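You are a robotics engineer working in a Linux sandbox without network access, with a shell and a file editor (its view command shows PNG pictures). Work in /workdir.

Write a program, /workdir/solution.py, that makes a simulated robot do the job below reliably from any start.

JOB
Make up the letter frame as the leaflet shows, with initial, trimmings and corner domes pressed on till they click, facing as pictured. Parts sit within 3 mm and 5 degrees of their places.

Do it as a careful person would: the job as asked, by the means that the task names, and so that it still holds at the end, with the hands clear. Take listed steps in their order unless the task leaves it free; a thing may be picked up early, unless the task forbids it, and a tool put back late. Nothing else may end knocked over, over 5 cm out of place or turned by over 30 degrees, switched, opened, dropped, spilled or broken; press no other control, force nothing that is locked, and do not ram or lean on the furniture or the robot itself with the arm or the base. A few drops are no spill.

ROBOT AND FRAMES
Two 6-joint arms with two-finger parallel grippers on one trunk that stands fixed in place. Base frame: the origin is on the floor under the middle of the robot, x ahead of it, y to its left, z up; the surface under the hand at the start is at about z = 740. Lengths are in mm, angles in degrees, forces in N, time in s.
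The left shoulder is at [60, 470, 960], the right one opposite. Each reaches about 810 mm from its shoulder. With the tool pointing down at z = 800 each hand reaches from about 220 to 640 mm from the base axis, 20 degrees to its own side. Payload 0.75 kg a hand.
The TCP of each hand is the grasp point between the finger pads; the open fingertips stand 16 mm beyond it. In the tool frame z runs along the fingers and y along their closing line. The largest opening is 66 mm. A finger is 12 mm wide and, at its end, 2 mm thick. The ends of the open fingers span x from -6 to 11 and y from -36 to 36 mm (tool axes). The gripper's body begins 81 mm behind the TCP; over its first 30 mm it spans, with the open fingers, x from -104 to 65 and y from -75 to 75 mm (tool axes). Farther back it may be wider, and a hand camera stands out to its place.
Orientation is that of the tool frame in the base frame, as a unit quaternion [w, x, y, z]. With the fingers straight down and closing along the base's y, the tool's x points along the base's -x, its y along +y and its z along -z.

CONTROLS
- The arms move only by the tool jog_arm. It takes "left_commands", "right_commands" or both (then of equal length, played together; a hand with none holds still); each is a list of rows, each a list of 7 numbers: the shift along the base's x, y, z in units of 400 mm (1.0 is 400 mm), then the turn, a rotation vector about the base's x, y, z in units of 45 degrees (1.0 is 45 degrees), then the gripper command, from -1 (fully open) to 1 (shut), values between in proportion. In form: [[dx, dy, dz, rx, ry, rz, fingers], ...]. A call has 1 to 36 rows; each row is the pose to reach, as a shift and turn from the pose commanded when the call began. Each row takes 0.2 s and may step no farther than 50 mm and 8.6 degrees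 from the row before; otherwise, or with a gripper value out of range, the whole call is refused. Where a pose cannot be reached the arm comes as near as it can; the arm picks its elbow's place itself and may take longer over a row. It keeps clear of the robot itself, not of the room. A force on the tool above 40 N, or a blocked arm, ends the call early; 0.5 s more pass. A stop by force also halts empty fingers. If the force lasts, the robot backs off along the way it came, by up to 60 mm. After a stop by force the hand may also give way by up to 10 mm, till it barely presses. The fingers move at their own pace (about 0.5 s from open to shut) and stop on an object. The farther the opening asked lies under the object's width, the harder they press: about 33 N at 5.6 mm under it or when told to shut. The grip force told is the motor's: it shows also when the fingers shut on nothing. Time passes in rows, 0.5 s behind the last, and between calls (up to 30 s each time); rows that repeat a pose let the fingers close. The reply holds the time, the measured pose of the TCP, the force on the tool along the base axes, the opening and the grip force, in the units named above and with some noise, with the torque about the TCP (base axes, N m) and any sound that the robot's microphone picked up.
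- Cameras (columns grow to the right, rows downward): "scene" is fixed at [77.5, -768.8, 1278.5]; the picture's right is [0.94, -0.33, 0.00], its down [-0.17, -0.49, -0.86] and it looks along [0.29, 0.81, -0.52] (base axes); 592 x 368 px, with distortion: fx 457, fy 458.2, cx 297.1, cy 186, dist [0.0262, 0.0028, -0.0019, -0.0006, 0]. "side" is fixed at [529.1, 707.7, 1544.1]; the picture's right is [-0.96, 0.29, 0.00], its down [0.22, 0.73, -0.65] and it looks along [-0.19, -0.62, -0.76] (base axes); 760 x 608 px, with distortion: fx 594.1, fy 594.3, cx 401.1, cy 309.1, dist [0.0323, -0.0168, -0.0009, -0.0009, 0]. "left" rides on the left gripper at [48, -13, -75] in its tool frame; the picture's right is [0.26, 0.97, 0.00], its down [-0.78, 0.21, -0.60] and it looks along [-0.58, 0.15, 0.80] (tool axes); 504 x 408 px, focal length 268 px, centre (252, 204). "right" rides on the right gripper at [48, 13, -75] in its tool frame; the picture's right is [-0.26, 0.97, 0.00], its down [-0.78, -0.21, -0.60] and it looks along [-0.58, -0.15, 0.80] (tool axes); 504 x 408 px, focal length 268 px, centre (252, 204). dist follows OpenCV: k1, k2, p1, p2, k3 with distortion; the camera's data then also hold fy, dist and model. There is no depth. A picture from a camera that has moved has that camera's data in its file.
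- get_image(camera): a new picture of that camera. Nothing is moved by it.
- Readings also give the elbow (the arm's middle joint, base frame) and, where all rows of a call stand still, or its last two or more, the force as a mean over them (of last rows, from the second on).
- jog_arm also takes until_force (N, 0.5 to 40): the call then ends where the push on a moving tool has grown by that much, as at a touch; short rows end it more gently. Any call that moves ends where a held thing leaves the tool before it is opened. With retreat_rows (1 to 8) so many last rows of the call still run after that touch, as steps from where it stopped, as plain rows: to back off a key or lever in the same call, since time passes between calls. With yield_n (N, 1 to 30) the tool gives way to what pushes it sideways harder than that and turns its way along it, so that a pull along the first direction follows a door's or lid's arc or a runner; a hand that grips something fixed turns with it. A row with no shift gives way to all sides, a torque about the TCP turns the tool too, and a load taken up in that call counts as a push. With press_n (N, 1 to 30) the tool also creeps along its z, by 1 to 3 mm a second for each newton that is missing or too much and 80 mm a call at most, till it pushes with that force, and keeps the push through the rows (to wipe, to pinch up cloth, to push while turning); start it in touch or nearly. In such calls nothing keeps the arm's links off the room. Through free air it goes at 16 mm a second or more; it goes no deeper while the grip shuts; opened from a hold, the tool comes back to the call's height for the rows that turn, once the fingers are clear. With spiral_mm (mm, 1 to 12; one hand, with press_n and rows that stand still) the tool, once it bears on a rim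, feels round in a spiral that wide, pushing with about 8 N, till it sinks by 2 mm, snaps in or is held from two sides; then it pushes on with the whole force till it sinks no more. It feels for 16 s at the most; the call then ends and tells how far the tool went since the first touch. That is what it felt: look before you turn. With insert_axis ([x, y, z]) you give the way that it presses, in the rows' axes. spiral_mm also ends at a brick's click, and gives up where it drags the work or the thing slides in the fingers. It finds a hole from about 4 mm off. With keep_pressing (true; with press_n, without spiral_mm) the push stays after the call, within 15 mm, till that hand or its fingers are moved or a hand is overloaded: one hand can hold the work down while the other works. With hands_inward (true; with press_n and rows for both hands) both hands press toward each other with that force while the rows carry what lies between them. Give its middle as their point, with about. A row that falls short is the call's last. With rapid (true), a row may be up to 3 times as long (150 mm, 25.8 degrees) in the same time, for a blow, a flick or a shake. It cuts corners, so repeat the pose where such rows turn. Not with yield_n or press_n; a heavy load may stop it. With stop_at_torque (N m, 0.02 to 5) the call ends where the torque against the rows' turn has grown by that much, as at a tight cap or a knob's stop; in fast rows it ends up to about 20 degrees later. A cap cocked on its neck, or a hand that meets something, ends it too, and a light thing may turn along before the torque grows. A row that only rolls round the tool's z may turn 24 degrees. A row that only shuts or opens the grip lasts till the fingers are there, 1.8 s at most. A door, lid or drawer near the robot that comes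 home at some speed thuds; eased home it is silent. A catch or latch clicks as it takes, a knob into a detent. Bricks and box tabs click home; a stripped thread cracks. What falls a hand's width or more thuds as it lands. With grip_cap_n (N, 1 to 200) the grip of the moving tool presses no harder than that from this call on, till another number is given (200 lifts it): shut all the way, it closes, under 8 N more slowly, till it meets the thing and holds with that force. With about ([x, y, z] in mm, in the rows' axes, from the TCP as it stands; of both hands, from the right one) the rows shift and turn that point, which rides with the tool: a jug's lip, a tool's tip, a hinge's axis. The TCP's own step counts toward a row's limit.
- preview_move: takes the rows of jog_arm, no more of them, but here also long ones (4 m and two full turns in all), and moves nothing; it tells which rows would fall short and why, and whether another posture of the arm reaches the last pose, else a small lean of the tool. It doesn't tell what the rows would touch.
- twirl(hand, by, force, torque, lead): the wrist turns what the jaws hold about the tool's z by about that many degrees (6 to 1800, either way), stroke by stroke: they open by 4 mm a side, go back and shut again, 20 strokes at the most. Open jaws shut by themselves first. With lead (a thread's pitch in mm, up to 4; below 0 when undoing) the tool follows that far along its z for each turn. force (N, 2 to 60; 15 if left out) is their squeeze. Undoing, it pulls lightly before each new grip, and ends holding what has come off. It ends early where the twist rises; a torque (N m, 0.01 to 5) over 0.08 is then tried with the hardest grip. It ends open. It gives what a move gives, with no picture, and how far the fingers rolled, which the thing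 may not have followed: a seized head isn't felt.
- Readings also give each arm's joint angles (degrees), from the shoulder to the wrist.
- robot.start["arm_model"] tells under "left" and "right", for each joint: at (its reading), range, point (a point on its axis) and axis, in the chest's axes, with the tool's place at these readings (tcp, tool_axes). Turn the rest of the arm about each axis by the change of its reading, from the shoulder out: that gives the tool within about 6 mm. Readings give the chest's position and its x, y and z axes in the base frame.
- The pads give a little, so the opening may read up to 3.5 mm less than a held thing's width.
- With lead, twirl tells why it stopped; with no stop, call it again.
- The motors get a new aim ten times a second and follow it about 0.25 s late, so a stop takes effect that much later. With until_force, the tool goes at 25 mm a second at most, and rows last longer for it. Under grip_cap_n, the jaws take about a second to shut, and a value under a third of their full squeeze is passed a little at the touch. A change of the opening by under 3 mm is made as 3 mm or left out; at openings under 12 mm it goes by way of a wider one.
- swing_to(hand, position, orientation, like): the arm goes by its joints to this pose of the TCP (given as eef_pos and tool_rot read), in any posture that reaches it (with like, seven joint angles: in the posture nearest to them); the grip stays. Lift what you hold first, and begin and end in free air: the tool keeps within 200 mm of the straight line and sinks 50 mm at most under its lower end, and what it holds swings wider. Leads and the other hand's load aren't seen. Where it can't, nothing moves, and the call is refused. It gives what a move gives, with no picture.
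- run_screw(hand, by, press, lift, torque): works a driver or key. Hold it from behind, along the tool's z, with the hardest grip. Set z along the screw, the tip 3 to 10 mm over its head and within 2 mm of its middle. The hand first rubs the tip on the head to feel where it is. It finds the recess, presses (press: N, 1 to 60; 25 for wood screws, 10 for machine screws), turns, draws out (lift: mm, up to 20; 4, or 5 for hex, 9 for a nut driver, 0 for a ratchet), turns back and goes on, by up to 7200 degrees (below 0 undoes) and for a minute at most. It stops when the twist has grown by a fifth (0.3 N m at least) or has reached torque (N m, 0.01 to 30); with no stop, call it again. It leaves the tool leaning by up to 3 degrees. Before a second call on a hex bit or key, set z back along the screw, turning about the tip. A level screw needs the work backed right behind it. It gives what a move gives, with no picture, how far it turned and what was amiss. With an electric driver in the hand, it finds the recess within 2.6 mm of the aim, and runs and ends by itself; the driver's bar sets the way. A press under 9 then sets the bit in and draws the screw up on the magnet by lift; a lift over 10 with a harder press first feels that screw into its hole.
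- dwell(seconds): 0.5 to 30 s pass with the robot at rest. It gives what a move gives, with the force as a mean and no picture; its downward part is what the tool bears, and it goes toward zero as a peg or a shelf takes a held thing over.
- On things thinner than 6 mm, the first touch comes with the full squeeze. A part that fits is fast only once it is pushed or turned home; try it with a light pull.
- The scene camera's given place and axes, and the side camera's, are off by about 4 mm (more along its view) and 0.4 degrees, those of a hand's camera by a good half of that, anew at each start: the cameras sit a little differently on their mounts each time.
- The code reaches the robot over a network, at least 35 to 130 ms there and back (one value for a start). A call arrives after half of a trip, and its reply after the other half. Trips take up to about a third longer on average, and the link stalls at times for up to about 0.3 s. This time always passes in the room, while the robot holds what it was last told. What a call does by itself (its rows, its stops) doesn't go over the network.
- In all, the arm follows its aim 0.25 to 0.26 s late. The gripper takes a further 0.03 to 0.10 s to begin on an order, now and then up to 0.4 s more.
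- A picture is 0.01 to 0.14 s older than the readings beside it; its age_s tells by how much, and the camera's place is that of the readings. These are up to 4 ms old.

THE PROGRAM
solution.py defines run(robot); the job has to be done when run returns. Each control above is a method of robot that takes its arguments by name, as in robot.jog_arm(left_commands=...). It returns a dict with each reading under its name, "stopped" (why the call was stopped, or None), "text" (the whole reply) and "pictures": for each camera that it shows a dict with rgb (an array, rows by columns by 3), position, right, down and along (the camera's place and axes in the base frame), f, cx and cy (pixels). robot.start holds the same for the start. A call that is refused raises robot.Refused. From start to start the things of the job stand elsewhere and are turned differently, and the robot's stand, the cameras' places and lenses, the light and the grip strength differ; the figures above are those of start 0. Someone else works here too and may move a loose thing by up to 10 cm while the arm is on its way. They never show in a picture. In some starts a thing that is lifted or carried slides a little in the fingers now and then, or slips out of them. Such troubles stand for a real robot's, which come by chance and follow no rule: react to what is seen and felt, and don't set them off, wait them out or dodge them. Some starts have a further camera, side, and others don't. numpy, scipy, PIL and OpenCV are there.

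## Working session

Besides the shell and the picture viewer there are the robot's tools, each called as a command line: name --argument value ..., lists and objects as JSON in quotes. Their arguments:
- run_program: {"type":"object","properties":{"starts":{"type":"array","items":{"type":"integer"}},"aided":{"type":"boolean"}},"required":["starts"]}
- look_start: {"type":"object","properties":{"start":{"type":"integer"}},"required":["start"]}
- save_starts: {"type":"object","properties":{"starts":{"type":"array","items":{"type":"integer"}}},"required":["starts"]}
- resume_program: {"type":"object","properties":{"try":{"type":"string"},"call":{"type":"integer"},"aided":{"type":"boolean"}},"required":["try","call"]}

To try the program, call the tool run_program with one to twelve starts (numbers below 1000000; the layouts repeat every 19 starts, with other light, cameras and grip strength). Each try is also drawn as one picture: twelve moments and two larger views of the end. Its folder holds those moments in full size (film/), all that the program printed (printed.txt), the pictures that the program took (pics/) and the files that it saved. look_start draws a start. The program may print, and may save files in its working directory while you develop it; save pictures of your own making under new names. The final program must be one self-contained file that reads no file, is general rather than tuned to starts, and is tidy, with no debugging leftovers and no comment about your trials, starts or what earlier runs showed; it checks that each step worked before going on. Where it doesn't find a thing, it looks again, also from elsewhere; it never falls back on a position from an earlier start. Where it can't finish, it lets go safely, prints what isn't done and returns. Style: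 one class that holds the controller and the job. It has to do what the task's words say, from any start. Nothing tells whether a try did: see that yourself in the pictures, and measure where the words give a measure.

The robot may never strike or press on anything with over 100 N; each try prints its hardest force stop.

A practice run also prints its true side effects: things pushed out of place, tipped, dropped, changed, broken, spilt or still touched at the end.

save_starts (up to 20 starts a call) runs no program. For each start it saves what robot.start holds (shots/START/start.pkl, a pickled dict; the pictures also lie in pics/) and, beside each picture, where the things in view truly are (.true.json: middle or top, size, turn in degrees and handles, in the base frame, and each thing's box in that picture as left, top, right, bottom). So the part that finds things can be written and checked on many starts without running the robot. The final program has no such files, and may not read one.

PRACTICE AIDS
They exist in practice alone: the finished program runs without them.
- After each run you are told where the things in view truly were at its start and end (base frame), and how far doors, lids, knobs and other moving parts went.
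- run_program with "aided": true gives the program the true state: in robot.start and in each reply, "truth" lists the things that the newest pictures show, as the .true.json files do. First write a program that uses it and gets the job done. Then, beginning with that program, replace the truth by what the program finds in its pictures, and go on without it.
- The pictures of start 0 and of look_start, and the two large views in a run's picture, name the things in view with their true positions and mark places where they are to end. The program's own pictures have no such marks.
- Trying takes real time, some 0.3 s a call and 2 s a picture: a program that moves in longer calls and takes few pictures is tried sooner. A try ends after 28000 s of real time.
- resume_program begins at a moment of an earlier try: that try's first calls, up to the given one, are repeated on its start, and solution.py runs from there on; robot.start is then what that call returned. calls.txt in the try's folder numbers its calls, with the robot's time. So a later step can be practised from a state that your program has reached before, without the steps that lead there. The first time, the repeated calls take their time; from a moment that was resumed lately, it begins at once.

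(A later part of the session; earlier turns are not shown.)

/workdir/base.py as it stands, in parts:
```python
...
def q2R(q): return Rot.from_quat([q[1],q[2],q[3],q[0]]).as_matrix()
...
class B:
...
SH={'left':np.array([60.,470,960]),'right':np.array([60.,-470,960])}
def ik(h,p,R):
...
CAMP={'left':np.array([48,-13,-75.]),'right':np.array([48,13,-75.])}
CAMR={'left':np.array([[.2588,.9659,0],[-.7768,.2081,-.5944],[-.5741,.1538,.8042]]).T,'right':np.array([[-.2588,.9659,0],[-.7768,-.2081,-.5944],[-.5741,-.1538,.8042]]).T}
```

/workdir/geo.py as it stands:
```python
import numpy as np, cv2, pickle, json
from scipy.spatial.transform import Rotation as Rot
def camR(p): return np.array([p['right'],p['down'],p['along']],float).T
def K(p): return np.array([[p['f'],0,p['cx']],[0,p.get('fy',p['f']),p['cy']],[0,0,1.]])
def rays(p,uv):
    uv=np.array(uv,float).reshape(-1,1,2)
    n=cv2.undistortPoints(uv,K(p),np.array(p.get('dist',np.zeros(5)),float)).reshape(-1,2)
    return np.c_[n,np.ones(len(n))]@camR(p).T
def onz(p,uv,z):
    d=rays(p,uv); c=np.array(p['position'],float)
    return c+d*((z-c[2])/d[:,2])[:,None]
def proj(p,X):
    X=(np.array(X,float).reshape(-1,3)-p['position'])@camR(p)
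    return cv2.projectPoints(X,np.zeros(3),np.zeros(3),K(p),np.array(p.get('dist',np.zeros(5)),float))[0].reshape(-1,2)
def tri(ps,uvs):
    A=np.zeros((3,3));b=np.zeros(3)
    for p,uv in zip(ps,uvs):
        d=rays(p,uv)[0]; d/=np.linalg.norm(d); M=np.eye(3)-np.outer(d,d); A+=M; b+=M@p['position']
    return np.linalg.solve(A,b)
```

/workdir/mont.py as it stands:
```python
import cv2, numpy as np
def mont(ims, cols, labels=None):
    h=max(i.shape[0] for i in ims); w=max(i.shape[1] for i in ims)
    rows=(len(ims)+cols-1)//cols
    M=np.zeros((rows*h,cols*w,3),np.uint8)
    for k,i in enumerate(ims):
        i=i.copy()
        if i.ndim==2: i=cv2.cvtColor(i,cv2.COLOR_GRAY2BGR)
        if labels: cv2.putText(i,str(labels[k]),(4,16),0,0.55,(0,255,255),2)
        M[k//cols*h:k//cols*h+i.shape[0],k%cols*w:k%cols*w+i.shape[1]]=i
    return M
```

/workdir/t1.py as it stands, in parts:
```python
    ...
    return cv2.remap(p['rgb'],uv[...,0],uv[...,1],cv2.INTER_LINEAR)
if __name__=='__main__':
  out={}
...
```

```bash
cd /workdir; python3 -c "
from base import *
from mont import *
np.set_printoptions(precision=1,suppress=True,linewidth=200)
L=pickle.load(open('runs/005_start0/log.pkl','rb'))
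for l in L[:56]:
    h=l['h'];d=l['last'];R=q2R(d[h+'_tool_rot'])
    print(l['name'],l['cmd'][0],d[h+'_eef_pos']-l['cmd'][0],Rot.from_matrix(R@l['cmd'][1].T).as_rotvec(degrees=True),d[h+'_ft_force'],d[h+'_gripper_width'],d['time_s'])
L={l['name']:l for l in L}
cv2.imwrite('v/a.png',mont([cv2.rotate(L[n]['pic']['rgb'][...,::-1],cv2.ROTATE_180) for n in ['right2','right3','right5','right27','left0','left3','left29','left33']],4))
"
```

```text
right0 [434.9  -8.3 880.5] [ 0.1 -2.1 -0. ] [0.2 0.  0.1] [-7.0, -10.1, -0.8] 66.0 6.2
right1 [442.3 -12.5 809.5] [-4.4 -3.   0.4] [-0.   0.2  0. ] [-7.1, -8.2, 1.6] 66.0 7.9
right2 [438.4   9.2 831.2] [ -3.9  -7.1 -25.2] [-1.6  1.4 -0.1] [7.2, 10.6, -2.9] 30.0 9.6
right3 [467.5  -9.7 837.1] [-2.8 -0.3 -0.8] [0.3 0.2 0.1] [-8.2, -9.8, 0.6] 17.0 11.1
right4 [416.4  71.  822.3] [-0.9 -3.9 -2.4] [-0.2  0.4  0.1] [-5.1, -10.3, 2.0] 66.0 13.0
right5 [416.4  44.2 871.6] [ -5.6  -4.1 -29.7] [-1.8  1.8  0.2] [-1.3, -0.3, -3.1] 0.0 14.7
right6 [436.4  32.4 847.4] [ -5.4  -4.3 -27.5] [-1.6  2.2  0.1] [9.2, 12.8, -1.7] 65.9 16.2
right7 [441.2   6.3 876.5] [ -5.1  -4.3 -24.6] [-1.5  2.5  0. ] [7.8, 9.9, -1.6] 65.9 17.9
right8 [430.2  37.6 812.9] [-2.6 -4.1 -0.5] [ 0.2  1.4 -0.2] [-7.7, -10.8, -0.5] 29.9 19.6
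right8s0 [431.2  37.6 812.9] [-3.  -3.1 -0.6] [ 0.2  1.4 -0.1] [-7.6, -10.6, 1.0] 29.9 20.5
right8s1 [432.2  37.6 812.9] [-3.8 -2.8 -0.8] [0.2 1.4 0.1] [-7.4, -10.3, 0.4] 29.9 21.5
right8s2 [434.2  37.6 812.9] [-4.2 -2.1 -0.5] [0.3 1.2 0.2] [-7.6, -10.4, 0.9] 29.9 22.4
right8s3 [438.2  37.6 812.9] [-4.3 -1.6 -0.8] [0.2 1.3 0.2] [-9.0, -11.1, 1.6] 29.9 23.3
right8s4 [436.2  37.6 812.9] [-3.4 -2.9 -5.2] [-0.1  1.7  0. ] [3.1, 3.8, 1.3] 29.9 24.2
right8s5 [434.2  37.6 812.9] [-2.2 -4.2 -8.6] [-0.4  1.9  0.1] [5.0, 6.3, 0.0] 29.9 25.1
right8s6 [430.2  37.6 812.9] [ -3.9  -8.  -22.2] [-1.4  2.6  0.2] [8.9, 9.8, -2.0] 29.9 26.0
right8s7 [430.2  39.6 812.9] [ -3.4  -8.8 -20. ] [-1.2  2.3  0.1] [-2.5, -3.9, -1.2] 29.9 26.9
right8s8 [430.2  41.6 812.9] [ -2.8  -6.6 -11.7] [-0.5  2.   0.1] [-5.0, -6.5, 0.5] 29.9 27.8
right8s9 [430.2  45.6 812.9] [-1.4 -4.1 -0.7] [0.4 1.3 0.1] [-9.0, -10.8, -0.7] 29.9 28.7
right8s10 [430.2  41.6 812.9] [ -4.6  -4.5 -12.8] [-0.6  2.   0. ] [4.7, 8.0, -0.3] 29.9 29.6
right8s11 [430.2  37.6 812.9] [ -6.9  -5.9 -24.4] [-1.6  2.6  0.1] [9.2, 11.9, -2.3] 29.9 30.5
right8s12 [430.2  37.6 815.9] [ -6.9  -6.1 -27.6] [-1.6  2.6  0.1] [6.9, 9.0, -3.4] 29.9 31.4
right8s13 [430.2  37.6 820.9] [ -7.5  -7.1 -30.4] [-1.8  2.9  0.2] [1.6, 1.1, -4.2] 29.9 32.3
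right8s14 [430.2  37.6 828.9] [ -7.3  -6.7 -31.6] [-1.9  3.   0.3] [0.6, -0.1, -3.8] 29.9 33.2
right8s15 [430.2  37.6 824.9] [ -6.7  -6.  -25.2] [-1.7  2.8  0.3] [4.9, 6.9, -1.8] 29.9 34.1
right8s16 [430.2  37.6 820.9] [ -5.8  -5.2 -22.1] [-1.4  2.6  0.2] [7.8, 10.4, -1.7] 29.9 35.0
right8s17 [430.2  37.6 812.9] [ -5.3  -4.6 -17.5] [-1.   2.3  0.1] [6.9, 9.3, -0.3] 29.9 35.8
right8d [430.2  37.6 812.9] [ -4.6  -4.4 -16.3] [-0.9  2.1  0.1] [0.5, -0.6, -0.9] 29.9 41.5
right9 [425.6  43.3 838.1] [ -3.5  -6.8 -27.1] [-1.8  2.5 -0.1] [9.7, 11.4, -2.5] 16.9 42.8
right10 [417.5 -20.8 879. ] [ -4.9  -1.7 -22.1] [-1.1  2.3  0.2] [7.6, 8.6, -2.4] 66.0 44.5
right11 [425.5   7.4 835.8] [-0.6 -4.5 -0.1] [-0.3  1.4 -0.4] [-7.2, -8.0, 0.9] 0.0 46.0
right12 [427.3  45.9 832. ] [ 0.  -3.6 -1.8] [-0.3  1.4  0.2] [0.9, 1.3, 1.8] 65.8 47.5
right13 [411.7  65.  850.6] [ -2.3  -5.1 -14.4] [-1.5  2.3 -0.1] [4.4, 3.9, 0.3] 65.8 49.0
right14 [422.4  85.9 848.6] [-0.3 -4.  -2. ] [0.1 0.2 0.5] [-6.1, -12.0, -0.2] 29.8 52.3
right15 [453.5  32.1 859.4] [ -6.1  -4.1 -26.5] [-1.5  1.8  0.3] [6.5, 10.5, -1.1] 16.7 54.0
right16 [460.1 -19.1 853. ] [ -5.1  -4.4 -23.5] [-1.4  2.   0.3] [5.6, 7.7, -3.0] 66.0 55.5
right17 [435.5  86.4 846.2] [-2.1 -4.8 -2.7] [-0.   0.7 -0. ] [-6.7, -10.4, -0.6] 0.0 57.4
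right18 [426.5  67.5 873.2] [ -5.9  -4.7 -23.9] [-1.2  1.9  0.4] [-1.8, -3.9, -3.2] 65.8 58.9
right19 [421.9  58.2 814.2] [ -4.7  -5.3 -18.9] [-1.1  1.8  0.5] [5.5, 7.5, -1.6] 65.8 60.3
right20 [427.5  -0.1 826.3] [ -5.7  -6.3 -21.2] [-1.4  2.4  0.7] [5.9, 6.0, -3.1] 29.8 61.9
right21 [425.   61.  880.2] [-1.5 -3.1 -2.1] [0.2 1.1 0.2] [-7.4, -10.2, -0.7] 16.8 63.6
right22 [463.  -18.  877.4] [ -4.3  -3.7 -21.5] [-1.7  2.7  0.5] [7.5, 6.2, -2.6] 65.9 65.3
right23 [443.3 -44.7 853.3] [ -4.7  -3.2 -19.1] [-1.3  2.6  0.6] [6.3, 5.4, -2.3] 0.0 66.8
right24 [434.3  84.3 866.3] [-0.6 -3.1 -1. ] [0.  1.3 0.7] [-7.7, -11.1, -0.4] 66.0 68.9
right25 [475.9 -18.  852.7] [ -5.7  -3.9 -23.7] [-1.7  3.   0.5] [8.7, 8.2, -2.6] 66.0 70.8
right26 [442.  -28.6 825. ] [ -4.7  -6.5 -21.1] [-1.4  3.   0.4] [5.7, 6.9, -2.5] 30.0 72.4
right27 [443.1  21.3 813.2] [-3.  -4.4 -1.5] [0.2 1.4 0.5] [-6.0, -7.1, 0.6] 17.0 73.9
right27s0 [444.1  21.3 813.2] [-3.5 -3.7 -0.8] [0.2 1.4 0.5] [-6.7, -7.7, 1.7] 17.0 74.8
right27s1 [445.1  21.3 813.2] [-3.8 -2.8 -0.4] [0.1 1.2 0.5] [-6.9, -6.8, 0.9] 17.0 75.7
right27s2 [447.1  21.3 813.2] [-5.  -1.6 -1. ] [0.2 1.4 0.6] [-7.5, -6.8, 0.7] 17.0 76.6
right27s3 [451.1  21.3 813.2] [-4.9 -1.8 -0.3] [0.2 1.4 0.6] [-6.2, -7.2, 0.7] 17.0 77.5
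right27s4 [449.1  21.3 813.2] [-2.7 -1.8 -0.4] [0.2 1.4 0.6] [0.3, 0.8, 0.5] 17.0 78.4
right27s5 [447.1  21.3 813.2] [-2.1 -3.7 -4.3] [-0.1  1.6  0.4] [3.2, 2.9, 1.4] 17.0 79.3
right27s6 [443.1  21.3 813.2] [ -3.3  -4.8 -10.7] [-0.6  2.   0.6] [4.3, 4.0, 0.3] 17.0 80.2
right27s7 [443.1  23.3 813.2] [ -4.3  -6.3 -10.9] [-0.6  2.   0.4] [-3.3, -3.9, 0.5] 17.0 81.1
right27s8 [443.1  25.3 813.2] [-3.1 -6.1 -7.7] [-0.4  1.7  0.5] [-5.0, -5.8, 0.9] 17.0 82.0
```

View /workdir/v/a.png

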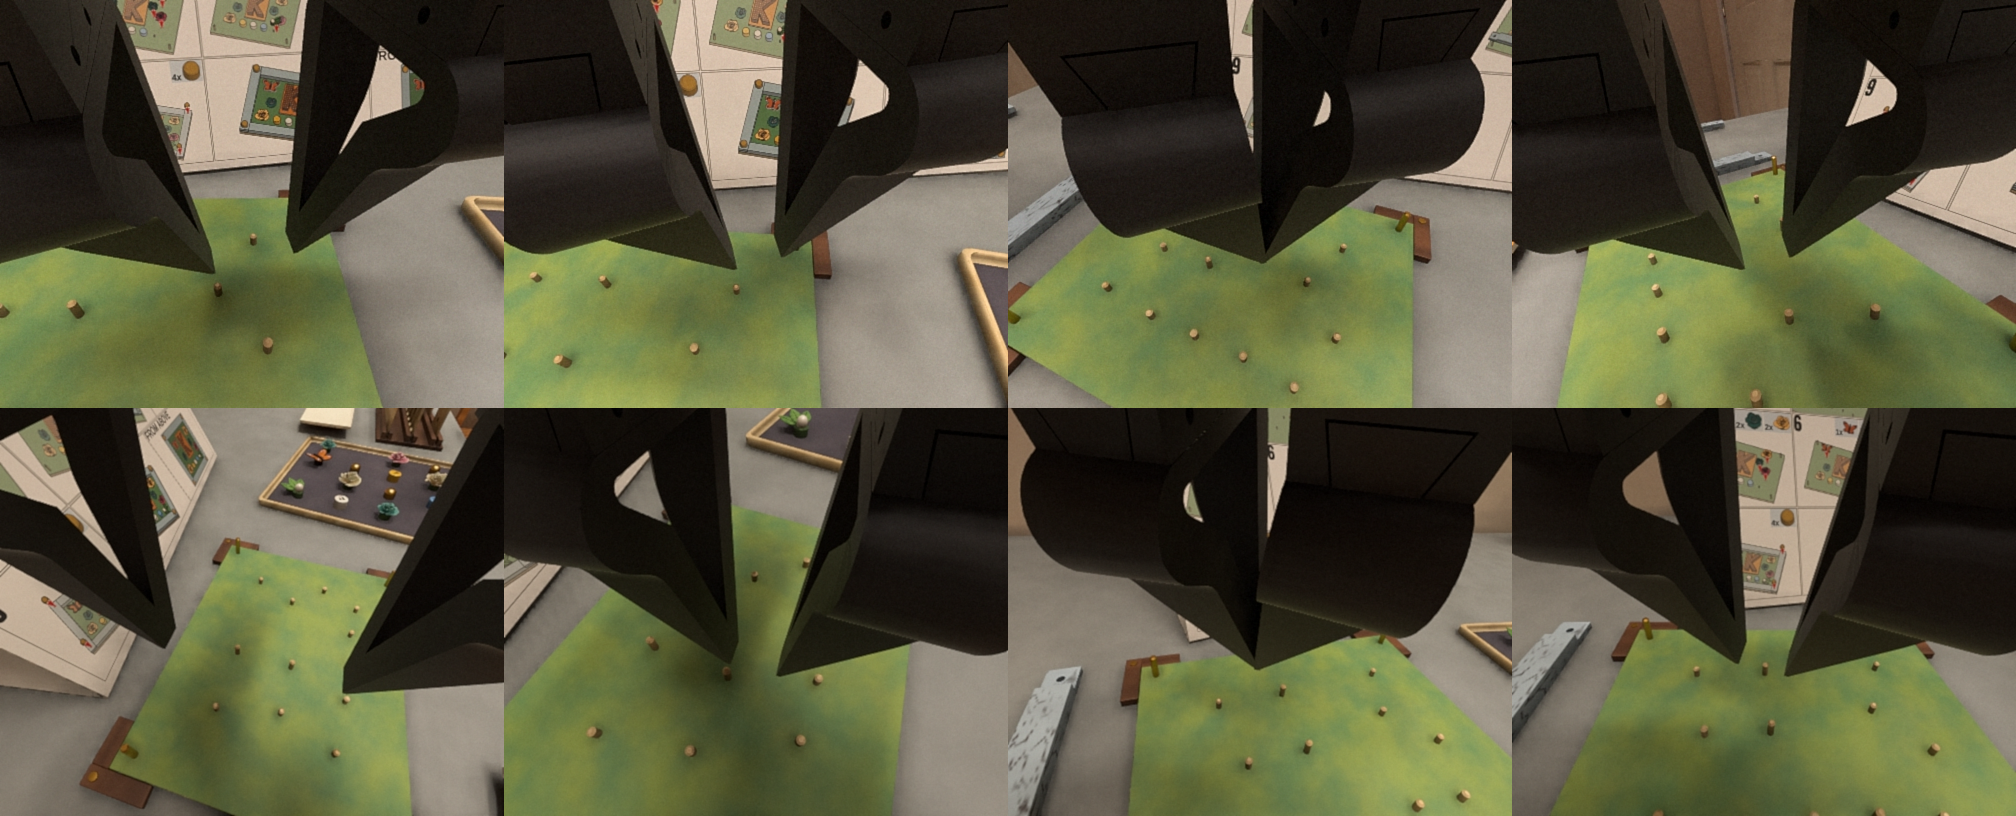

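```bash
cd /workdir; cat > t2.py <<'E'
from base import *
np.set_printoptions(precision=2,suppress=True,linewidth=200,formatter={'float':lambda x:'%6.2f'%x})
L=pickle.load(open('runs/005_start0/log.pkl','rb'))
pq=None
for l in L[:30]+L[46:66]+L[74:104]:
    h=l['h'];d=l['last'];R=q2R(d[h+'_tool_rot'])
    qc=ik(h,*l['cmd']); qm=ik(h,d[h+'_eef_pos'],R); qr=np.array(d[h+'_joint angles'])[[0,1,3,4,5,6]]
    sg=np.array([-1,1,1,-1,1,-1]) if h=='left' else np.ones(6)
    qr=qr*sg
    e=(qr-qc+90)%180-90; e[4]=abs(qr[4])-abs(qc[4])
    if pq is not None: print('%-11s'%l['name'],'dq',qr-pq,'err',e)
    pq=qr
print(qr,qm)
E
python3 t2.py
```

```text
right1      dq [ -2.40   7.20  -1.10   5.40  -2.60  -6.50] err [  0.04  -1.52   2.96   0.15  -1.35   0.12]
right2      dq [  3.60  -3.10   8.10  -8.00 -11.60  -2.30] err [ -0.16   1.64   1.49   0.28  -1.15  -0.05]
right3      dq [ -5.40   6.70 -20.10   8.80  17.50 -14.40] err [  0.09  -1.31   2.86   0.30  -1.67  -0.01]
right4      dq [ 10.30   3.60  -2.40  -8.90  -8.50  11.50] err [ -0.24  -1.44   3.31   0.29  -1.51  -0.13]
right5      dq [ -3.60  -1.10  -3.50   9.30  11.30 -21.90] err [  0.07   0.97   3.70   0.54  -2.17  -0.09]
right6      dq [ -2.80  -1.40   7.10   1.70  -7.30 -10.20] err [ -0.13   2.21   0.79   0.77  -0.30  -0.23]
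right7      dq [ -3.80 -12.40  18.50   6.40 -10.10 -25.60] err [ -0.25   2.14   0.43   1.05   0.25  -0.53]
right8      dq [  2.50  10.20 -12.40   0.00   3.60  -2.70] err [ -0.41  -1.00   2.15   1.37  -0.54  -0.55]
right8s0    dq [  0.00   0.50  -0.90   0.00   0.50   0.00] err [ -0.33  -0.75   1.74   1.36  -0.28  -0.48]
right8s1    dq [  0.00   0.20  -0.40   0.00   0.20  -0.20] err [ -0.26  -0.80   1.84   1.35  -0.34  -0.62]
right8s2    dq [ -0.10   0.50  -1.00   0.00   0.50  -0.10] err [ -0.20  -0.82   1.88   1.32  -0.36  -0.59]
right8s3    dq [ -0.30   1.40  -2.80   0.00   1.40  -0.20] err [ -0.19  -0.54   1.30   1.28  -0.08  -0.55]
right8s4    dq [  0.00   0.10   0.60   0.00  -0.20   0.00] err [ -0.35   0.13   0.76   1.30   0.29  -0.67]
right8s5    dq [  0.00   0.00   0.60   0.00  -0.30   0.00] err [ -0.50   0.68   0.28   1.32   0.54  -0.79]
right8s6    dq [  0.20   0.10   2.40   0.00  -1.20   0.10] err [ -0.61   1.80   0.65   1.37   0.36  -0.95]
right8s7    dq [  0.10  -0.10  -0.30   0.00   0.00   0.10] err [ -0.63   1.04   1.66   1.41  -0.28  -1.02]
right8s8    dq [  0.10   0.00  -1.40   0.00   0.70   0.20] err [ -0.65   0.34   1.65   1.45  -0.26  -0.99]
right8s9    dq [  0.30   0.30  -2.70  -0.10   1.30   0.50] err [ -0.58  -0.90   2.00   1.43  -0.46  -0.83]
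right8s10   dq [  0.10   0.10   2.00   0.00  -0.90  -0.10] err [ -0.25   0.74   0.95   1.35   0.14  -0.59]
right8s11   dq [ -0.20   0.10   2.00   0.00  -1.00  -0.30] err [ -0.21   2.20   0.25   1.27   0.46  -0.55]
right8s12   dq [  0.00  -0.10   0.10   0.00   0.00   0.00] err [ -0.21   2.29   0.55   1.28   0.07  -0.58]
right8s13   dq [  0.00  -0.20   0.00   0.00   0.60   0.00] err [ -0.21   2.39   0.93   1.29  -0.00  -0.62]
right8s14   dq [  0.00  -0.10  -1.20   0.00   1.30   0.00] err [ -0.21   2.72   0.41   1.32   0.18  -0.70]
right8s15   dq [  0.00  -0.20   0.00   0.00   0.00   0.00] err [ -0.21   2.31   0.06   1.31   0.75  -0.66]
right8s16   dq [  0.00   0.00   0.30   0.00  -0.60   0.00] err [ -0.21   2.09   0.03   1.29   0.70  -0.62]
right8s17   dq [ -0.10   0.00   0.70   0.00  -1.20  -0.10] err [ -0.31   1.60   0.15   1.27   0.56  -0.65]
right8d     dq [  0.00  -0.10   0.00   0.00   0.00   0.00] err [ -0.31   1.50   0.15   1.27   0.56  -0.65]
right9      dq [  0.00  -4.20   6.00   1.70  -4.70  -2.70] err [ -0.43   2.62  -0.13   0.99   0.55  -0.49]
right10     dq [ -2.90 -12.90  15.20   0.00   3.10  -9.00] err [ -0.16   2.37  -0.11   1.27   0.26  -0.66]
right27     dq [ -1.80   4.60   3.60  11.50 -21.60  -9.40] err [ -0.52  -0.25   0.82   1.70   0.65  -1.59]
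right27s0   dq [  0.00   0.10  -0.30   0.00   0.20   0.00] err [ -0.44  -0.30   0.81   1.71   0.69  -1.55]
right27s1   dq [  0.00   0.20  -0.50  -0.10   0.30   0.00] err [ -0.36  -0.25   0.60   1.61   0.84  -1.51]
right27s2   dq [  0.00   0.40  -0.60   0.00   0.20   0.00] err [ -0.20  -0.15   0.60   1.61   0.72  -1.44]
right27s3   dq [ -0.30   0.60  -1.30   0.00   0.80   0.00] err [ -0.19  -0.17   0.51   1.62   0.86  -1.29]
right27s4   dq [  0.00   0.00  -0.10   0.00   0.10   0.00] err [ -0.35   0.14  -0.20   1.62   1.29  -1.36]
right27s5   dq [  0.00   0.00   0.70   0.00  -0.40   0.00] err [ -0.50   0.45  -0.10   1.61   1.22  -1.44]
right27s6   dq [  0.30   0.00   1.20   0.00  -0.60   0.00] err [ -0.52   1.05  -0.08   1.60   1.25  -1.59]
right27s7   dq [  0.10   0.00   0.00  -0.10   0.00   0.30] err [ -0.56   0.71   0.58   1.66   0.98  -1.59]
right27s8   dq [  0.10   0.00  -0.50  -0.10   0.10   0.20] err [ -0.59   0.37   0.74   1.71   0.80  -1.69]
right27s9   dq [  0.30   0.00  -1.40  -0.30   0.50   0.60] err [ -0.57  -0.32   0.71   1.72   0.72  -1.68]
right27s10  dq [  0.00   0.10   0.70   0.00  -0.10  -0.10] err [ -0.29   0.47   0.04   1.41   1.20  -1.19]
right27s11  dq [ -0.10   0.00   1.20   0.30  -0.60  -0.60] err [ -0.12   1.15  -0.08   1.40   1.15  -1.19]
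right27s12  dq [  0.00  -0.10   0.10   0.00   0.10   0.00] err [ -0.12   1.32   0.10   1.50   0.91  -1.33]
right27s13  dq [  0.00   0.00   0.00  -0.10   0.50   0.10] err [ -0.12   1.76   0.26   1.56   0.83  -1.46]
right27s14  dq [ -0.10   0.00  -0.20  -0.20   1.00   0.40] err [ -0.22   2.45   0.35   1.61   0.89  -1.43]
right27s15  dq [  0.00   0.00  -0.10   0.00  -0.10   0.00] err [ -0.22   2.11   0.10   1.49   1.26  -1.25]
right27s16  dq [  0.00   0.00   0.00   0.00  -0.40  -0.10] err [ -0.22   1.76  -0.04   1.36   1.33  -1.16]
right27s17  dq [  0.00  -0.10   0.00   0.30  -0.70  -0.40] err [ -0.22   0.95  -0.28   1.40   1.55  -1.19]
right27d    dq [ -0.10   0.00   0.10   0.00  -0.20   0.00] err [ -0.32   0.95  -0.18   1.40   1.35  -1.19]
left0       dq [-87.10 -13.40   8.90 -21.00  23.70  88.50] err [  0.56   0.03  -0.22  -1.09   1.49   0.35]
left1       dq [  2.50   0.10   0.00  -8.40  -6.60   3.50] err [  0.32   0.21  -1.23  -0.64   2.32   0.56]
left2       dq [ -8.30  10.90  -8.20   3.80  -1.10 -11.40] err [  0.69  -0.17   0.64  -1.59   1.14   1.60]
left3       dq [ -2.70   0.00   0.00   8.40   9.20  -7.50] err [  0.60   0.61  -0.42  -1.56   0.67   1.38]
left4       dq [  8.90  -2.50   5.00  -2.50  -4.40   7.40] err [  0.15   2.12  -0.34  -0.83   1.33   0.50]
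left5       dq [ -1.60  -4.50   8.70 -13.50 -17.00   3.60] err [  0.59   1.93  -0.15  -1.13   1.33   0.91]
left6       dq [  6.40 -15.00  15.80   1.10   0.60   1.50] err [  0.50   1.79  -0.46  -1.65   0.99   1.52]
left7       dq [ -9.40  13.30 -16.20   5.10  -2.10 -21.10] err [  0.70  -0.62   1.03  -1.68   0.69   1.89]
left8       dq [  2.40  22.70 -51.30   9.20  48.70  -9.50] err [  0.33   0.15   0.11  -1.38   0.64   0.57]
left8s0     dq [  0.10   0.30  -0.60   0.00   0.20   0.00] err [  0.37  -0.18   0.76  -1.39   0.22   0.49]
left8s1     dq [  0.00   0.10  -0.10   0.00   0.10   0.00] err [  0.31  -0.78   2.04  -1.39  -0.36   0.41]
left8s2     dq [  0.10   2.00  -4.30   0.00   2.20   0.00] err [  0.28  -0.54   1.25  -1.41   0.09   0.24]Traceback (most recent call last):
  File "/workdir/t2.py", line 10, in <module>
    e=(qr-qc+90)%180-90; e[4]=abs(qr[4])-abs(qc[4])
       ~~^~~
TypeError: unsupported operand type(s) for -: 'float' and 'NoneType'
```

```bash
cd /workdir; python3 -c "
from base import *
from mont import *
L={l['name']:l for l in pickle.load(open('runs/005_start0/log.pkl','rb'))}
def f(n,x,y,r=20):
    im=cv2.rotate(L[n]['pic']['rgb'][...,::-1],cv2.ROTATE_180)[y-r:y+r,x-r:x+r]
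    a=im.astype(float)+4
    c=np.clip(128+400*np.log(a[...,2]/a[...,1]),0,255).astype(np.uint8)
    return [cv2.resize(i,None,fx=7,fy=7,interpolation=cv2.INTER_NEAREST) for i in (np.clip(im*1.4,0,255).astype(np.uint8),c)]
S=[f('right2',75,308),f('right2',268,345),f('right2',218,290),f('right27',277,316),f('left0',128,343),f('left29',147,258)]
cv2.imwrite('v/a.png',mont([s[0] for s in S]+[s[1] for s in S],6))
"
```

```text
(no output)
```

View /workdir/v/a.png

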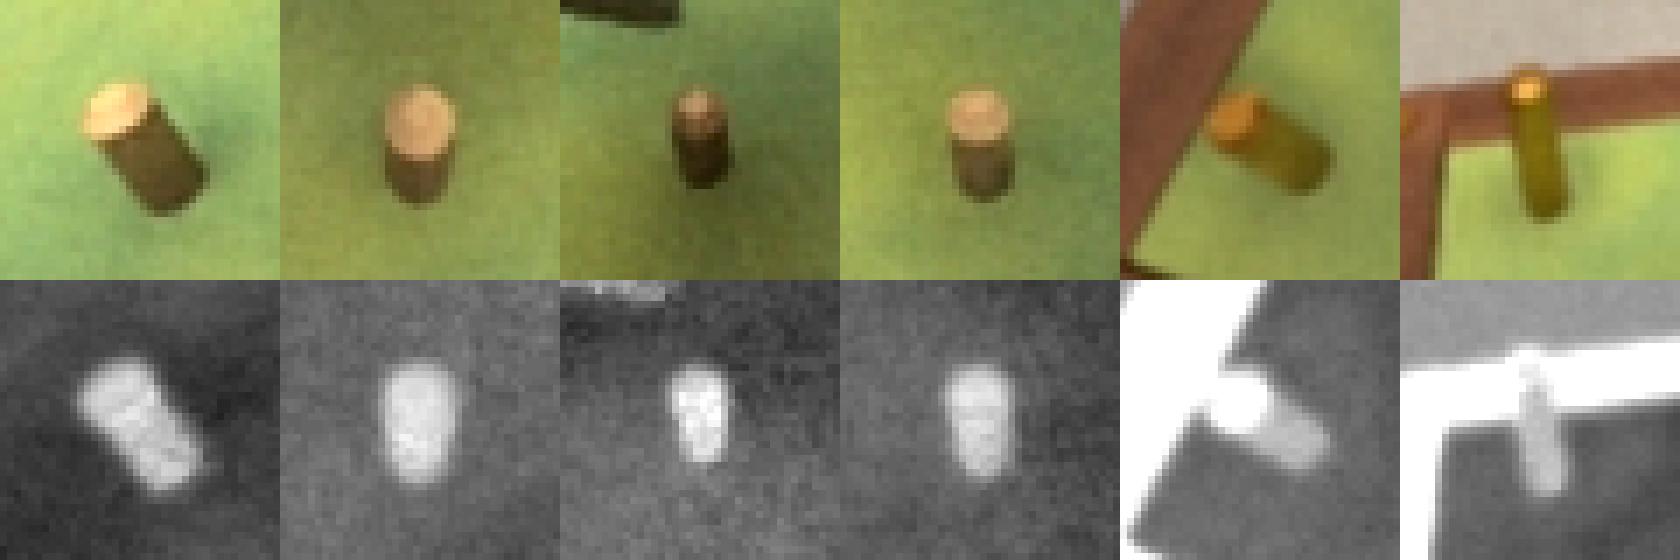

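```bash
cd /workdir; cat > ba.py <<'E'
from base import *
from geo import *
from scipy.optimize import least_squares
np.set_printoptions(precision=2,suppress=True,linewidth=200)
PEG=np.array([(-63,40),(-53,-4),(-68,-43),(-30,-46),(0,-46),(30,-46),(59,-49),(74,-18),(50,7),(67,43),(-15,40),(-15,-4)],float)
H=np.array([6]*10+[10,10.])
def blobs(rgb):
    a=cv2.GaussianBlur(rgb.astype(np.float32),(0,0),0.6)+4; c=np.log(a[...,0]/a[...,1])
    bg=cv2.medianBlur(np.clip(128+200*c,0,255).astype(np.uint8),31).astype(np.float32); bg=(bg-128)/200
    gb=cv2.medianBlur(np.clip(128+100*np.log(a[...,1]/a[...,2]),0,255).astype(np.uint8),31)
    m=((c-bg>0.17)&(bg<0.0)&(gb>150)).astype(np.uint8)
    n,l,st,ce=cv2.connectedComponentsWithStats(m); out=[]
    for k in range(1,n):
        x,y,w,h,A=st[k]
        if not 10<A<400 or x<3 or y<3 or x+w>501 or y+h>405 or A<0.4*w*h: continue
        s=np.s_[y-3:y+h+3,x-3:x+w+3]; mm=(l[s]==k).astype(np.uint8); d=cv2.dilate(mm,np.ones((3,3))); ring=(cv2.dilate(mm,np.ones((7,7)))-cv2.dilate(mm,np.ones((5,5))))>0
        if c[s][ring].max()>0.1 or a[s][ring][:,1].min()<40: continue
        b0=np.median(c[s][ring]); f=np.percentile(c[s][mm>0],70)
        al=np.clip(((c[s]-b0)/(f-b0)-.2)/.6,0,1)*d; yy,xx=np.mgrid[s]
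        out.append(((al*xx).sum()/al.sum(),(al*yy).sum()/al.sum(),al.sum()))
    return np.array(out).reshape(-1,3)
def cam_proj(Rc,c,X,f=267.5):
    Y=(X-c)@Rc; return Y[:,:2]/Y[:,2:]*f+[251.5,203.5]
def match(p,B,W):
    if len(B)<4: return None
    g=onz(p,B[:,:2],750)[:,:2]; g=g[:,0]+1j*g[:,1]; w=W[:,0]+1j*W[:,1]; best=(0,)
    for i in range(len(g)):
      for j in range(i):
        for a in range(12):
          if abs(g[i]-w[a])>45: continue
          for b in range(12):
            if a==b or abs(g[j]-w[b])>45: continue
            s=(w[a]-w[b])/(g[i]-g[j])
            if abs(s-1)>0.35: continue
            D=abs((w[a]+s*(g-g[i]))[:,None]-w[None]); sc=np.maximum(0,1-D.min(1)/9).sum()
            if sc>best[0]: best=(sc,D.argmin(1),D.min(1)<9)
    if best[0]<3: return None
    return best[1][best[2]],B[best[2]]
def world(P,H,c=(440,76),z=746): return np.c_[c[0]+P[:,1],c[1]-P[:,0],z+H/2]
def pnp(p,idx,B,W):
    R0=camR(p);c0=np.array(p['position'],float)
    f=lambda x:(cam_proj(Rot.from_rotvec(x[:3]).as_matrix()@R0,c0+x[3:],W[idx])-B[:,:2]).ravel()
    r=least_squares(f,np.zeros(6),x_scale=[.01]*3+[1]*3,loss='soft_l1',f_scale=.5); return r.x,np.sqrt(np.mean(r.fun**2))
if __name__=='__main__':
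    L=pickle.load(open('runs/005_start0/log.pkl','rb')); W=world(PEG,H); D=[]
    for l in L:
        m=match(l['pic'],blobs(l['pic']['rgb']),W)
        if m is None or len(m[0])<4: continue
        x,e=pnp(l['pic'],*m,W); l['m']=m;l['x']=x;l['e']=e
        if e<2.5: D.append(l)
    print(len(D),len(L),np.percentile([l['e'] for l in D],[10,50,90]))
    for it in range(12):
        G=[l for l in D if 's' not in l['name'] and len(l['m'][0])>=5]
        Ws=W.copy()
        for k in range(12):
            ob=[(Rot.from_rotvec(l['x'][:3]).as_matrix()@camR(l['pic']),l['pic']['position']+l['x'][3:],l['m'][1][list(l['m'][0]).index(k),:2]) for l in G if k in l['m'][0]]
            Ws[k]=least_squares(lambda X:np.concatenate([cam_proj(R,c,X[None])[0]-u for R,c,u in ob]),W[k],loss='soft_l1',f_scale=.5).x
        W=Ws
        for l in G: l['x'],l['e']=pnp(l['pic'],*l['m'],W)
    print(np.percentile([l['e'] for l in G],[10,50,90])); print(np.c_[76-W[:,1],W[:,0]-440,W[:,2]])
    for l in D: l['x'],l['e']=pnp(l['pic'],*l['m'],W); l['pic']={k:v for k,v in l['pic'].items() if k!='rgb'}
    pickle.dump((D,W),open('ba.pkl','wb'))
    for l in D[::4]:
        h=l['h'];p=l['pic'];R=Rot.from_rotvec(l['x'][:3]).as_matrix(); t=np.array(l['last'][h+'_eef_pos'])
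        print(l['name'],len(l['m'][0]),round(l['e'],2),np.degrees(l['x'][:3]),l['x'][3:],'tcp',R@(t-p['position'])+p['position']+l['x'][3:]-t)
E
time python3 ba.py
```

```text
144 148 [0.46 0.79 1.11]
[0.07 0.12 0.17]
[[-62.53  40.12 748.98]
 [-52.35  -3.78 749.06]
 [-67.17 -42.85 749.13]
 [-30.15 -46.68 749.11]
 [ -0.06 -46.55 748.88]
 [ 29.93 -46.39 748.92]
 [ 59.04 -49.28 748.9 ]
 [ 73.86 -18.23 748.8 ]
 [ 49.67   8.57 748.72]
 [ 66.48  43.62 748.45]
 [-15.4   40.31 750.49]
 [-15.22  -3.64 750.83]]
right0 5 0.05 [-1.17  0.49  1.36] [ 6.18  5.69 -0.93] tcp [ 5.87  5.89 -1.26]
right4 11 0.19 [-1.26 -0.68  1.31] [ 2.43  5.5  -2.47] tcp [ 2.8   5.86 -1.92]
right8 8 0.07 [-1.32 -0.42  1.73] [ 4.65  6.58 -2.53] tcp [ 3.45  6.1  -3.56]
right8s3 7 0.15 [-1.46 -0.67  1.56] [ 3.84  6.79 -2.91] tcp [ 3.09  6.04 -3.93]
right8s7 9 0.18 [-1.36 -0.54  1.72] [ 4.12  6.61 -2.36] tcp [ 3.14  5.99 -3.34]
right8s11 9 0.19 [-1.41 -0.24  1.81] [ 4.81  6.56 -1.74] tcp [ 3.41  5.91 -2.91]
right8s15 9 0.16 [-1.32 -0.4   1.72] [ 4.46  6.14 -2.27] tcp [ 3.34  5.52 -3.27]
right9 7 0.13 [-1.49 -0.3   1.83] [ 5.2   6.72 -2.25] tcp [ 3.67  6.08 -3.6 ]
right13 7 0.16 [-1.44 -0.71  1.67] [ 4.5   6.87 -2.75] tcp [ 3.21  5.49 -4.45]
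right17 5 0.08 [-1.51 -0.45  1.65] [ 3.77  6.04 -2.41] tcp [ 2.76  6.81 -3.12]
right21 6 0.09 [-1.81 -0.45  1.66] [ 5.13  7.41 -2.78] tcp [ 3.77  6.91 -4.4 ]
right25 9 0.18 [-1.5  -0.34  2.04] [ 4.51  7.55 -3.75] tcp [ 2.41  7.11 -5.38]
right27s1 6 0.07 [-1.55 -0.44  2.21] [ 4.37  7.56 -2.99] tcp [ 1.98  7.31 -4.71]
right27s5 7 0.13 [-1.46 -0.54  2.18] [ 4.25  7.58 -2.99] tcp [ 1.98  7.39 -4.55]
right27s9 6 0.07 [-1.46 -0.71  2.13] [ 3.7   7.34 -3.26] tcp [ 1.63  7.15 -4.74]
right27s13 7 0.11 [-1.49 -0.46  2.23] [ 4.36  7.49 -2.9 ] tcp [ 2.02  7.2  -4.53]
right27s17 7 0.14 [-1.56 -0.44  2.25] [ 4.14  7.24 -3.06] tcp [ 1.74  6.92 -4.77]
right30 7 0.26 [-1.23 -1.16  1.48] [ 2.25  6.94 -4.53] tcp [ 1.32  6.4  -5.73]
right34 12 0.17 [-1.42 -0.69  2.24] [ 3.68  8.34 -3.52] tcp [ 0.99  7.22 -5.57]
left2 5 0.11 [ 0.26 -0.33 -0.03] [ 3.69  7.26 -5.32] tcp [ 4.06  7.56 -5.48]
left6 7 0.16 [ 0.32  0.32 -0.09] [ 4.77  7.15 -6.  ] tcp [ 4.33  7.45 -6.49]
left8s1 8 0.11 [ 0.16 -0.15  0.23] [ 3.62  8.94 -6.19] tcp [ 3.94  9.3  -6.19]
left8s5 8 0.22 [ 0.31 -0.5   0.29] [ 2.62  8.57 -5.11] tcp [ 3.46  9.15 -4.99]
left8s9 7 0.41 [-0.02 -2.35  0.21] [-2.65  9.07 -3.99] tcp [ 0.76  9.15 -2.7 ]
left8s13 8 0.12 [0.14 0.27 0.25] [ 5.25  9.31 -6.63] tcp [ 4.99  9.63 -6.84]
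left8s17 8 0.14 [ 0.3  -0.61  0.24] [ 2.92  8.27 -3.39] tcp [ 3.88  8.81 -3.19]
left11 8 0.07 [ 0.82 -0.39  0.03] [ 3.89  6.67 -5.28] tcp [ 4.36  7.65 -5.46]
left17 6 0.14 [ 0.79  0.36 -0.27] [ 3.83  4.34 -4.3 ] tcp [ 3.25  4.7  -5.53]
left21 6 0.08 [ 1.03  0.09 -0.11] [ 4.75  5.01 -4.88] tcp [ 4.55  5.88 -6.08]
left25 7 0.13 [ 0.77  0.35 -0.07] [ 5.18  6.52 -4.88] tcp [ 4.79  7.17 -5.82]
left27s1 6 0.07 [ 0.8   0.72 -0.19] [ 4.52  5.58 -3.68] tcp [ 4.    5.78 -5.22]
left27s5 6 0.09 [ 0.79  0.62 -0.24] [ 4.61  5.66 -4.13] tcp [ 4.09  5.78 -5.54]
left27s9 7 0.1 [ 0.69  0.65 -0.37] [ 4.91  5.8  -3.78] tcp [ 4.25  5.71 -5.14]
left27s13 7 0.23 [ 0.75  0.7  -0.19] [ 4.69  5.92 -3.96] tcp [ 4.14  6.12 -5.41]
left27s17 6 0.08 [ 0.88  0.67 -0.21] [ 4.98  5.77 -3.63] tcp [ 4.45  5.97 -5.17]
left32 8 0.17 [1.05 0.02 0.16] [ 5.63  6.09 -4.44] tcp [ 5.67  7.12 -4.85]
real	0m8.342s
user	0m7.932s
sys	0m0.232s
```

```bash
cd /workdir; cat > kin.py <<'E'
import numpy as np
from scipy.spatial.transform import Rotation as Rot
from base import *
def rz(a): c,s=np.cos(a),np.sin(a); return np.array([[c,-s,0],[s,c,0],[0,0,1]])
def ry(a): c,s=np.cos(a),np.sin(a); return np.array([[c,0,s],[0,1,0],[-s,0,c]])
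def fk(h,q,full=False):
    q=np.radians(q); A=rz(q[0]); U=A@ry(q[1]); e=SH[h]+U@[60,0,300]; F=U@ry(q[2]); w=e+F@[0,0,300]; G=F@rz(q[3]); W=G@ry(q[4]); R=W@rz(q[5]); p=w+200*R[:,2]
    if not full: return p,R
    ax=np.array([A[:,2],A[:,1],A[:,1],F[:,2],G[:,1],R[:,2]]); o=np.array([SH[h],SH[h],e,w,w,w])
    return p,R,np.vstack([np.cross(ax,p-o).T,ax.T]),e,w
def qread(h,d):
    q=np.array(d[h+'_joint angles'])[[0,1,3,4,5,6]]*([-1,1,1,-1,1,-1] if h=='left' else 1)
    p0=np.array(d[h+'_eef_pos']);R0=q2R(d[h+'_tool_rot']); q0=q.copy()
    for i in range(2):
        p,R,J,_,_=fk(h,q,True)
        A=np.vstack([J[:3]*np.pi/180/.07,J[3:]/.05,np.eye(6)/.06]); b=np.r_[(p0-p)/.07,Rot.from_matrix(R0@R.T).as_rotvec(degrees=True)/.05,(q0-q)/.06]
        q=q+np.linalg.lstsq(A,b,rcond=None)[0]
    return q
E
cat > t3.py <<'E'
from kin import *
from ba import *
D,W=pickle.load(open('ba.pkl','rb'))
for h in('right','left'):
    E=[]
    for l in D:
        if l['h']!=h: continue
        d=l['last']; q=np.array(d[h+'_joint angles'])[[0,1,3,4,5,6]]*([-1,1,1,-1,1,-1] if h=='left' else 1)
        p,R=fk(h,q); E.append(np.r_[d[h+'_eef_pos']-p,Rot.from_matrix(R.T@q2R(d[h+'_tool_rot'])).as_rotvec(degrees=True),R.T@(d[h+'_eef_pos']-p)])
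    print(np.mean(E,0),np.std(E,0))
for h in('right','left'):
    G=[l for l in D if l['h']==h and len(l['m'][0])>=5 and l['e']<0.25]
    for l in G:
        l['q']=qread(h,l['last']); p,R,J,e,w=fk(h,l['q'],True)
        F=np.r_[l['last'][h+'_ft_force'],np.array(l['last'][h+'_moment'])*1000]; l['tau']=J.T@F/1000
        l['g']=J[2]/1000
    def res(x,out=False):
        r=[]; o=[]
        for l in G:
            q=l['q']+x[:6]+x[18:24]*l['g']+x[24:30]*np.tanh(l['tau']/np.array([.5,1,1,.1,.1,.05]))
            p,R=fk(h,q); Rc=R@Rot.from_rotvec(x[6:9],degrees=True).as_matrix()@CAMR[h]; c=p+R@(CAMP[h]+x[9:12])
            Wb=Rot.from_rotvec(x[12:15],degrees=True).apply(W-[440,76,746])+[440,76,746]+x[15:18]
            e=cam_proj(Rc,c,Wb[l['m'][0]])-l['m'][1][:,:2]; r.append(e.ravel()); o.append(e.mean(0))
        if out: return np.array(o)
        return np.r_[np.concatenate(r)/.3,x/sig]
    for name,sg,sb in(('off',1e-4,1e-4),('flex',3,1e-4),('flex+back',3,.5)):
        sig=np.r_[[3]*6,[.4]*3,[2]*3,[.3,.3,2],[10,10,10],[sg]*6,[sb]*6]
        r=least_squares(res,np.zeros(30),x_scale=sig,loss='soft_l1'); o=res(r.x,True)
        print(h,name,'rms px',np.sqrt(np.mean(o**2,0)),np.median(abs(o),0)); print(r.x.reshape(5,6))
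    print([(l['name'],tuple(np.round(e,1).tolist())) for l,e in zip(G,o) if abs(e).max()>.7])
E
time python3 t3.py
```

```text
[-0.19 -0.15  0.63  0.01 -0.05  0.03 -0.03  0.14 -0.65] [0.32 0.27 0.34 0.06 0.05 0.06 0.27 0.37 0.3 ]
[-0.26  0.23  0.51  0.   -0.04 -0.04  0.18 -0.05 -0.63] [0.31 0.3  0.34 0.06 0.06 0.06 0.28 0.31 0.27]
right off rms px [0.23 0.32] [0.13 0.2 ]
[[ 0.58  0.35 -0.39 -1.62  0.81 -0.74]
 [-0.22  0.13  0.02 -0.53 -1.53 -1.2 ]
 [-0.32 -0.09 -0.18 -4.1  -6.99  1.86]
 [-0.   -0.   -0.   -0.   -0.    0.  ]
 [ 0.    0.    0.    0.   -0.    0.  ]]
right flex rms px [0.22 0.31] [0.15 0.18]
[[ 0.56  1.35 -1.13 -1.58  0.72 -0.78]
 [-0.23  0.05  0.02 -0.4  -1.51  0.27]
 [-0.45  0.02 -0.18 -4.25 -7.22 -3.17]
 [ 0.    0.99 -1.96 -1.72 -0.2  -0.  ]
 [ 0.    0.    0.    0.   -0.    0.  ]]
right flex+back rms px [0.22 0.3 ] [0.14 0.2 ]
[[ 0.56  1.24 -1.11 -1.59  0.75 -0.78]
 [-0.22  0.05  0.02 -0.4  -1.5  -0.01]
 [-0.43  0.01 -0.18 -4.22 -7.21 -2.54]
 [ 0.    0.85 -1.83 -1.41 -0.03  0.  ]
 [ 0.    0.01  0.   -0.   -0.01 -0.01]]
[('right8s10', (0.6, 1.0))]
left off rms px [0.28 0.33] [0.13 0.16]
[[ 0.44  0.14 -0.07  0.44  0.41  0.06]
 [-0.17  0.02 -0.02 -1.04  1.04  1.41]
 [-0.08 -0.15  0.34  0.29 -2.33  2.37]
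 [-0.   -0.   -0.   -0.   -0.   -0.  ]
 [-0.    0.    0.   -0.   -0.   -0.  ]]
left flex rms px [0.28 0.32] [0.16 0.18]
[[ 0.45  0.63 -0.22  0.43  0.3   0.1 ]
 [-0.16 -0.01 -0.02 -1.02  1.07  2.51]
 [ 0.06 -0.03  0.31  0.22 -2.18 -1.2 ]
 [ 0.    0.35 -0.34 -1.33 -1.07 -0.  ]
 [-0.    0.    0.   -0.    0.   -0.  ]]
left flex+back rms px [0.28 0.31] [0.15 0.18]
[[ 0.45  0.7  -0.24  0.43  0.29  0.11]
 [-0.16 -0.02 -0.02 -1.    1.07  2.57]
 [ 0.08 -0.01  0.31  0.18 -2.11 -1.71]
 [-0.    0.38 -0.37 -1.57 -1.14  0.  ]
 [-0.    0.    0.   -0.01 -0.   -0.03]]
[('left8s4', (-0.7, -1.4)), ('left8s17', (-0.7, 0.7)), ('left30', (0.8, 0.4))]
real	0m18.610s
user	0m22.689s
sys	0m0.133s
```

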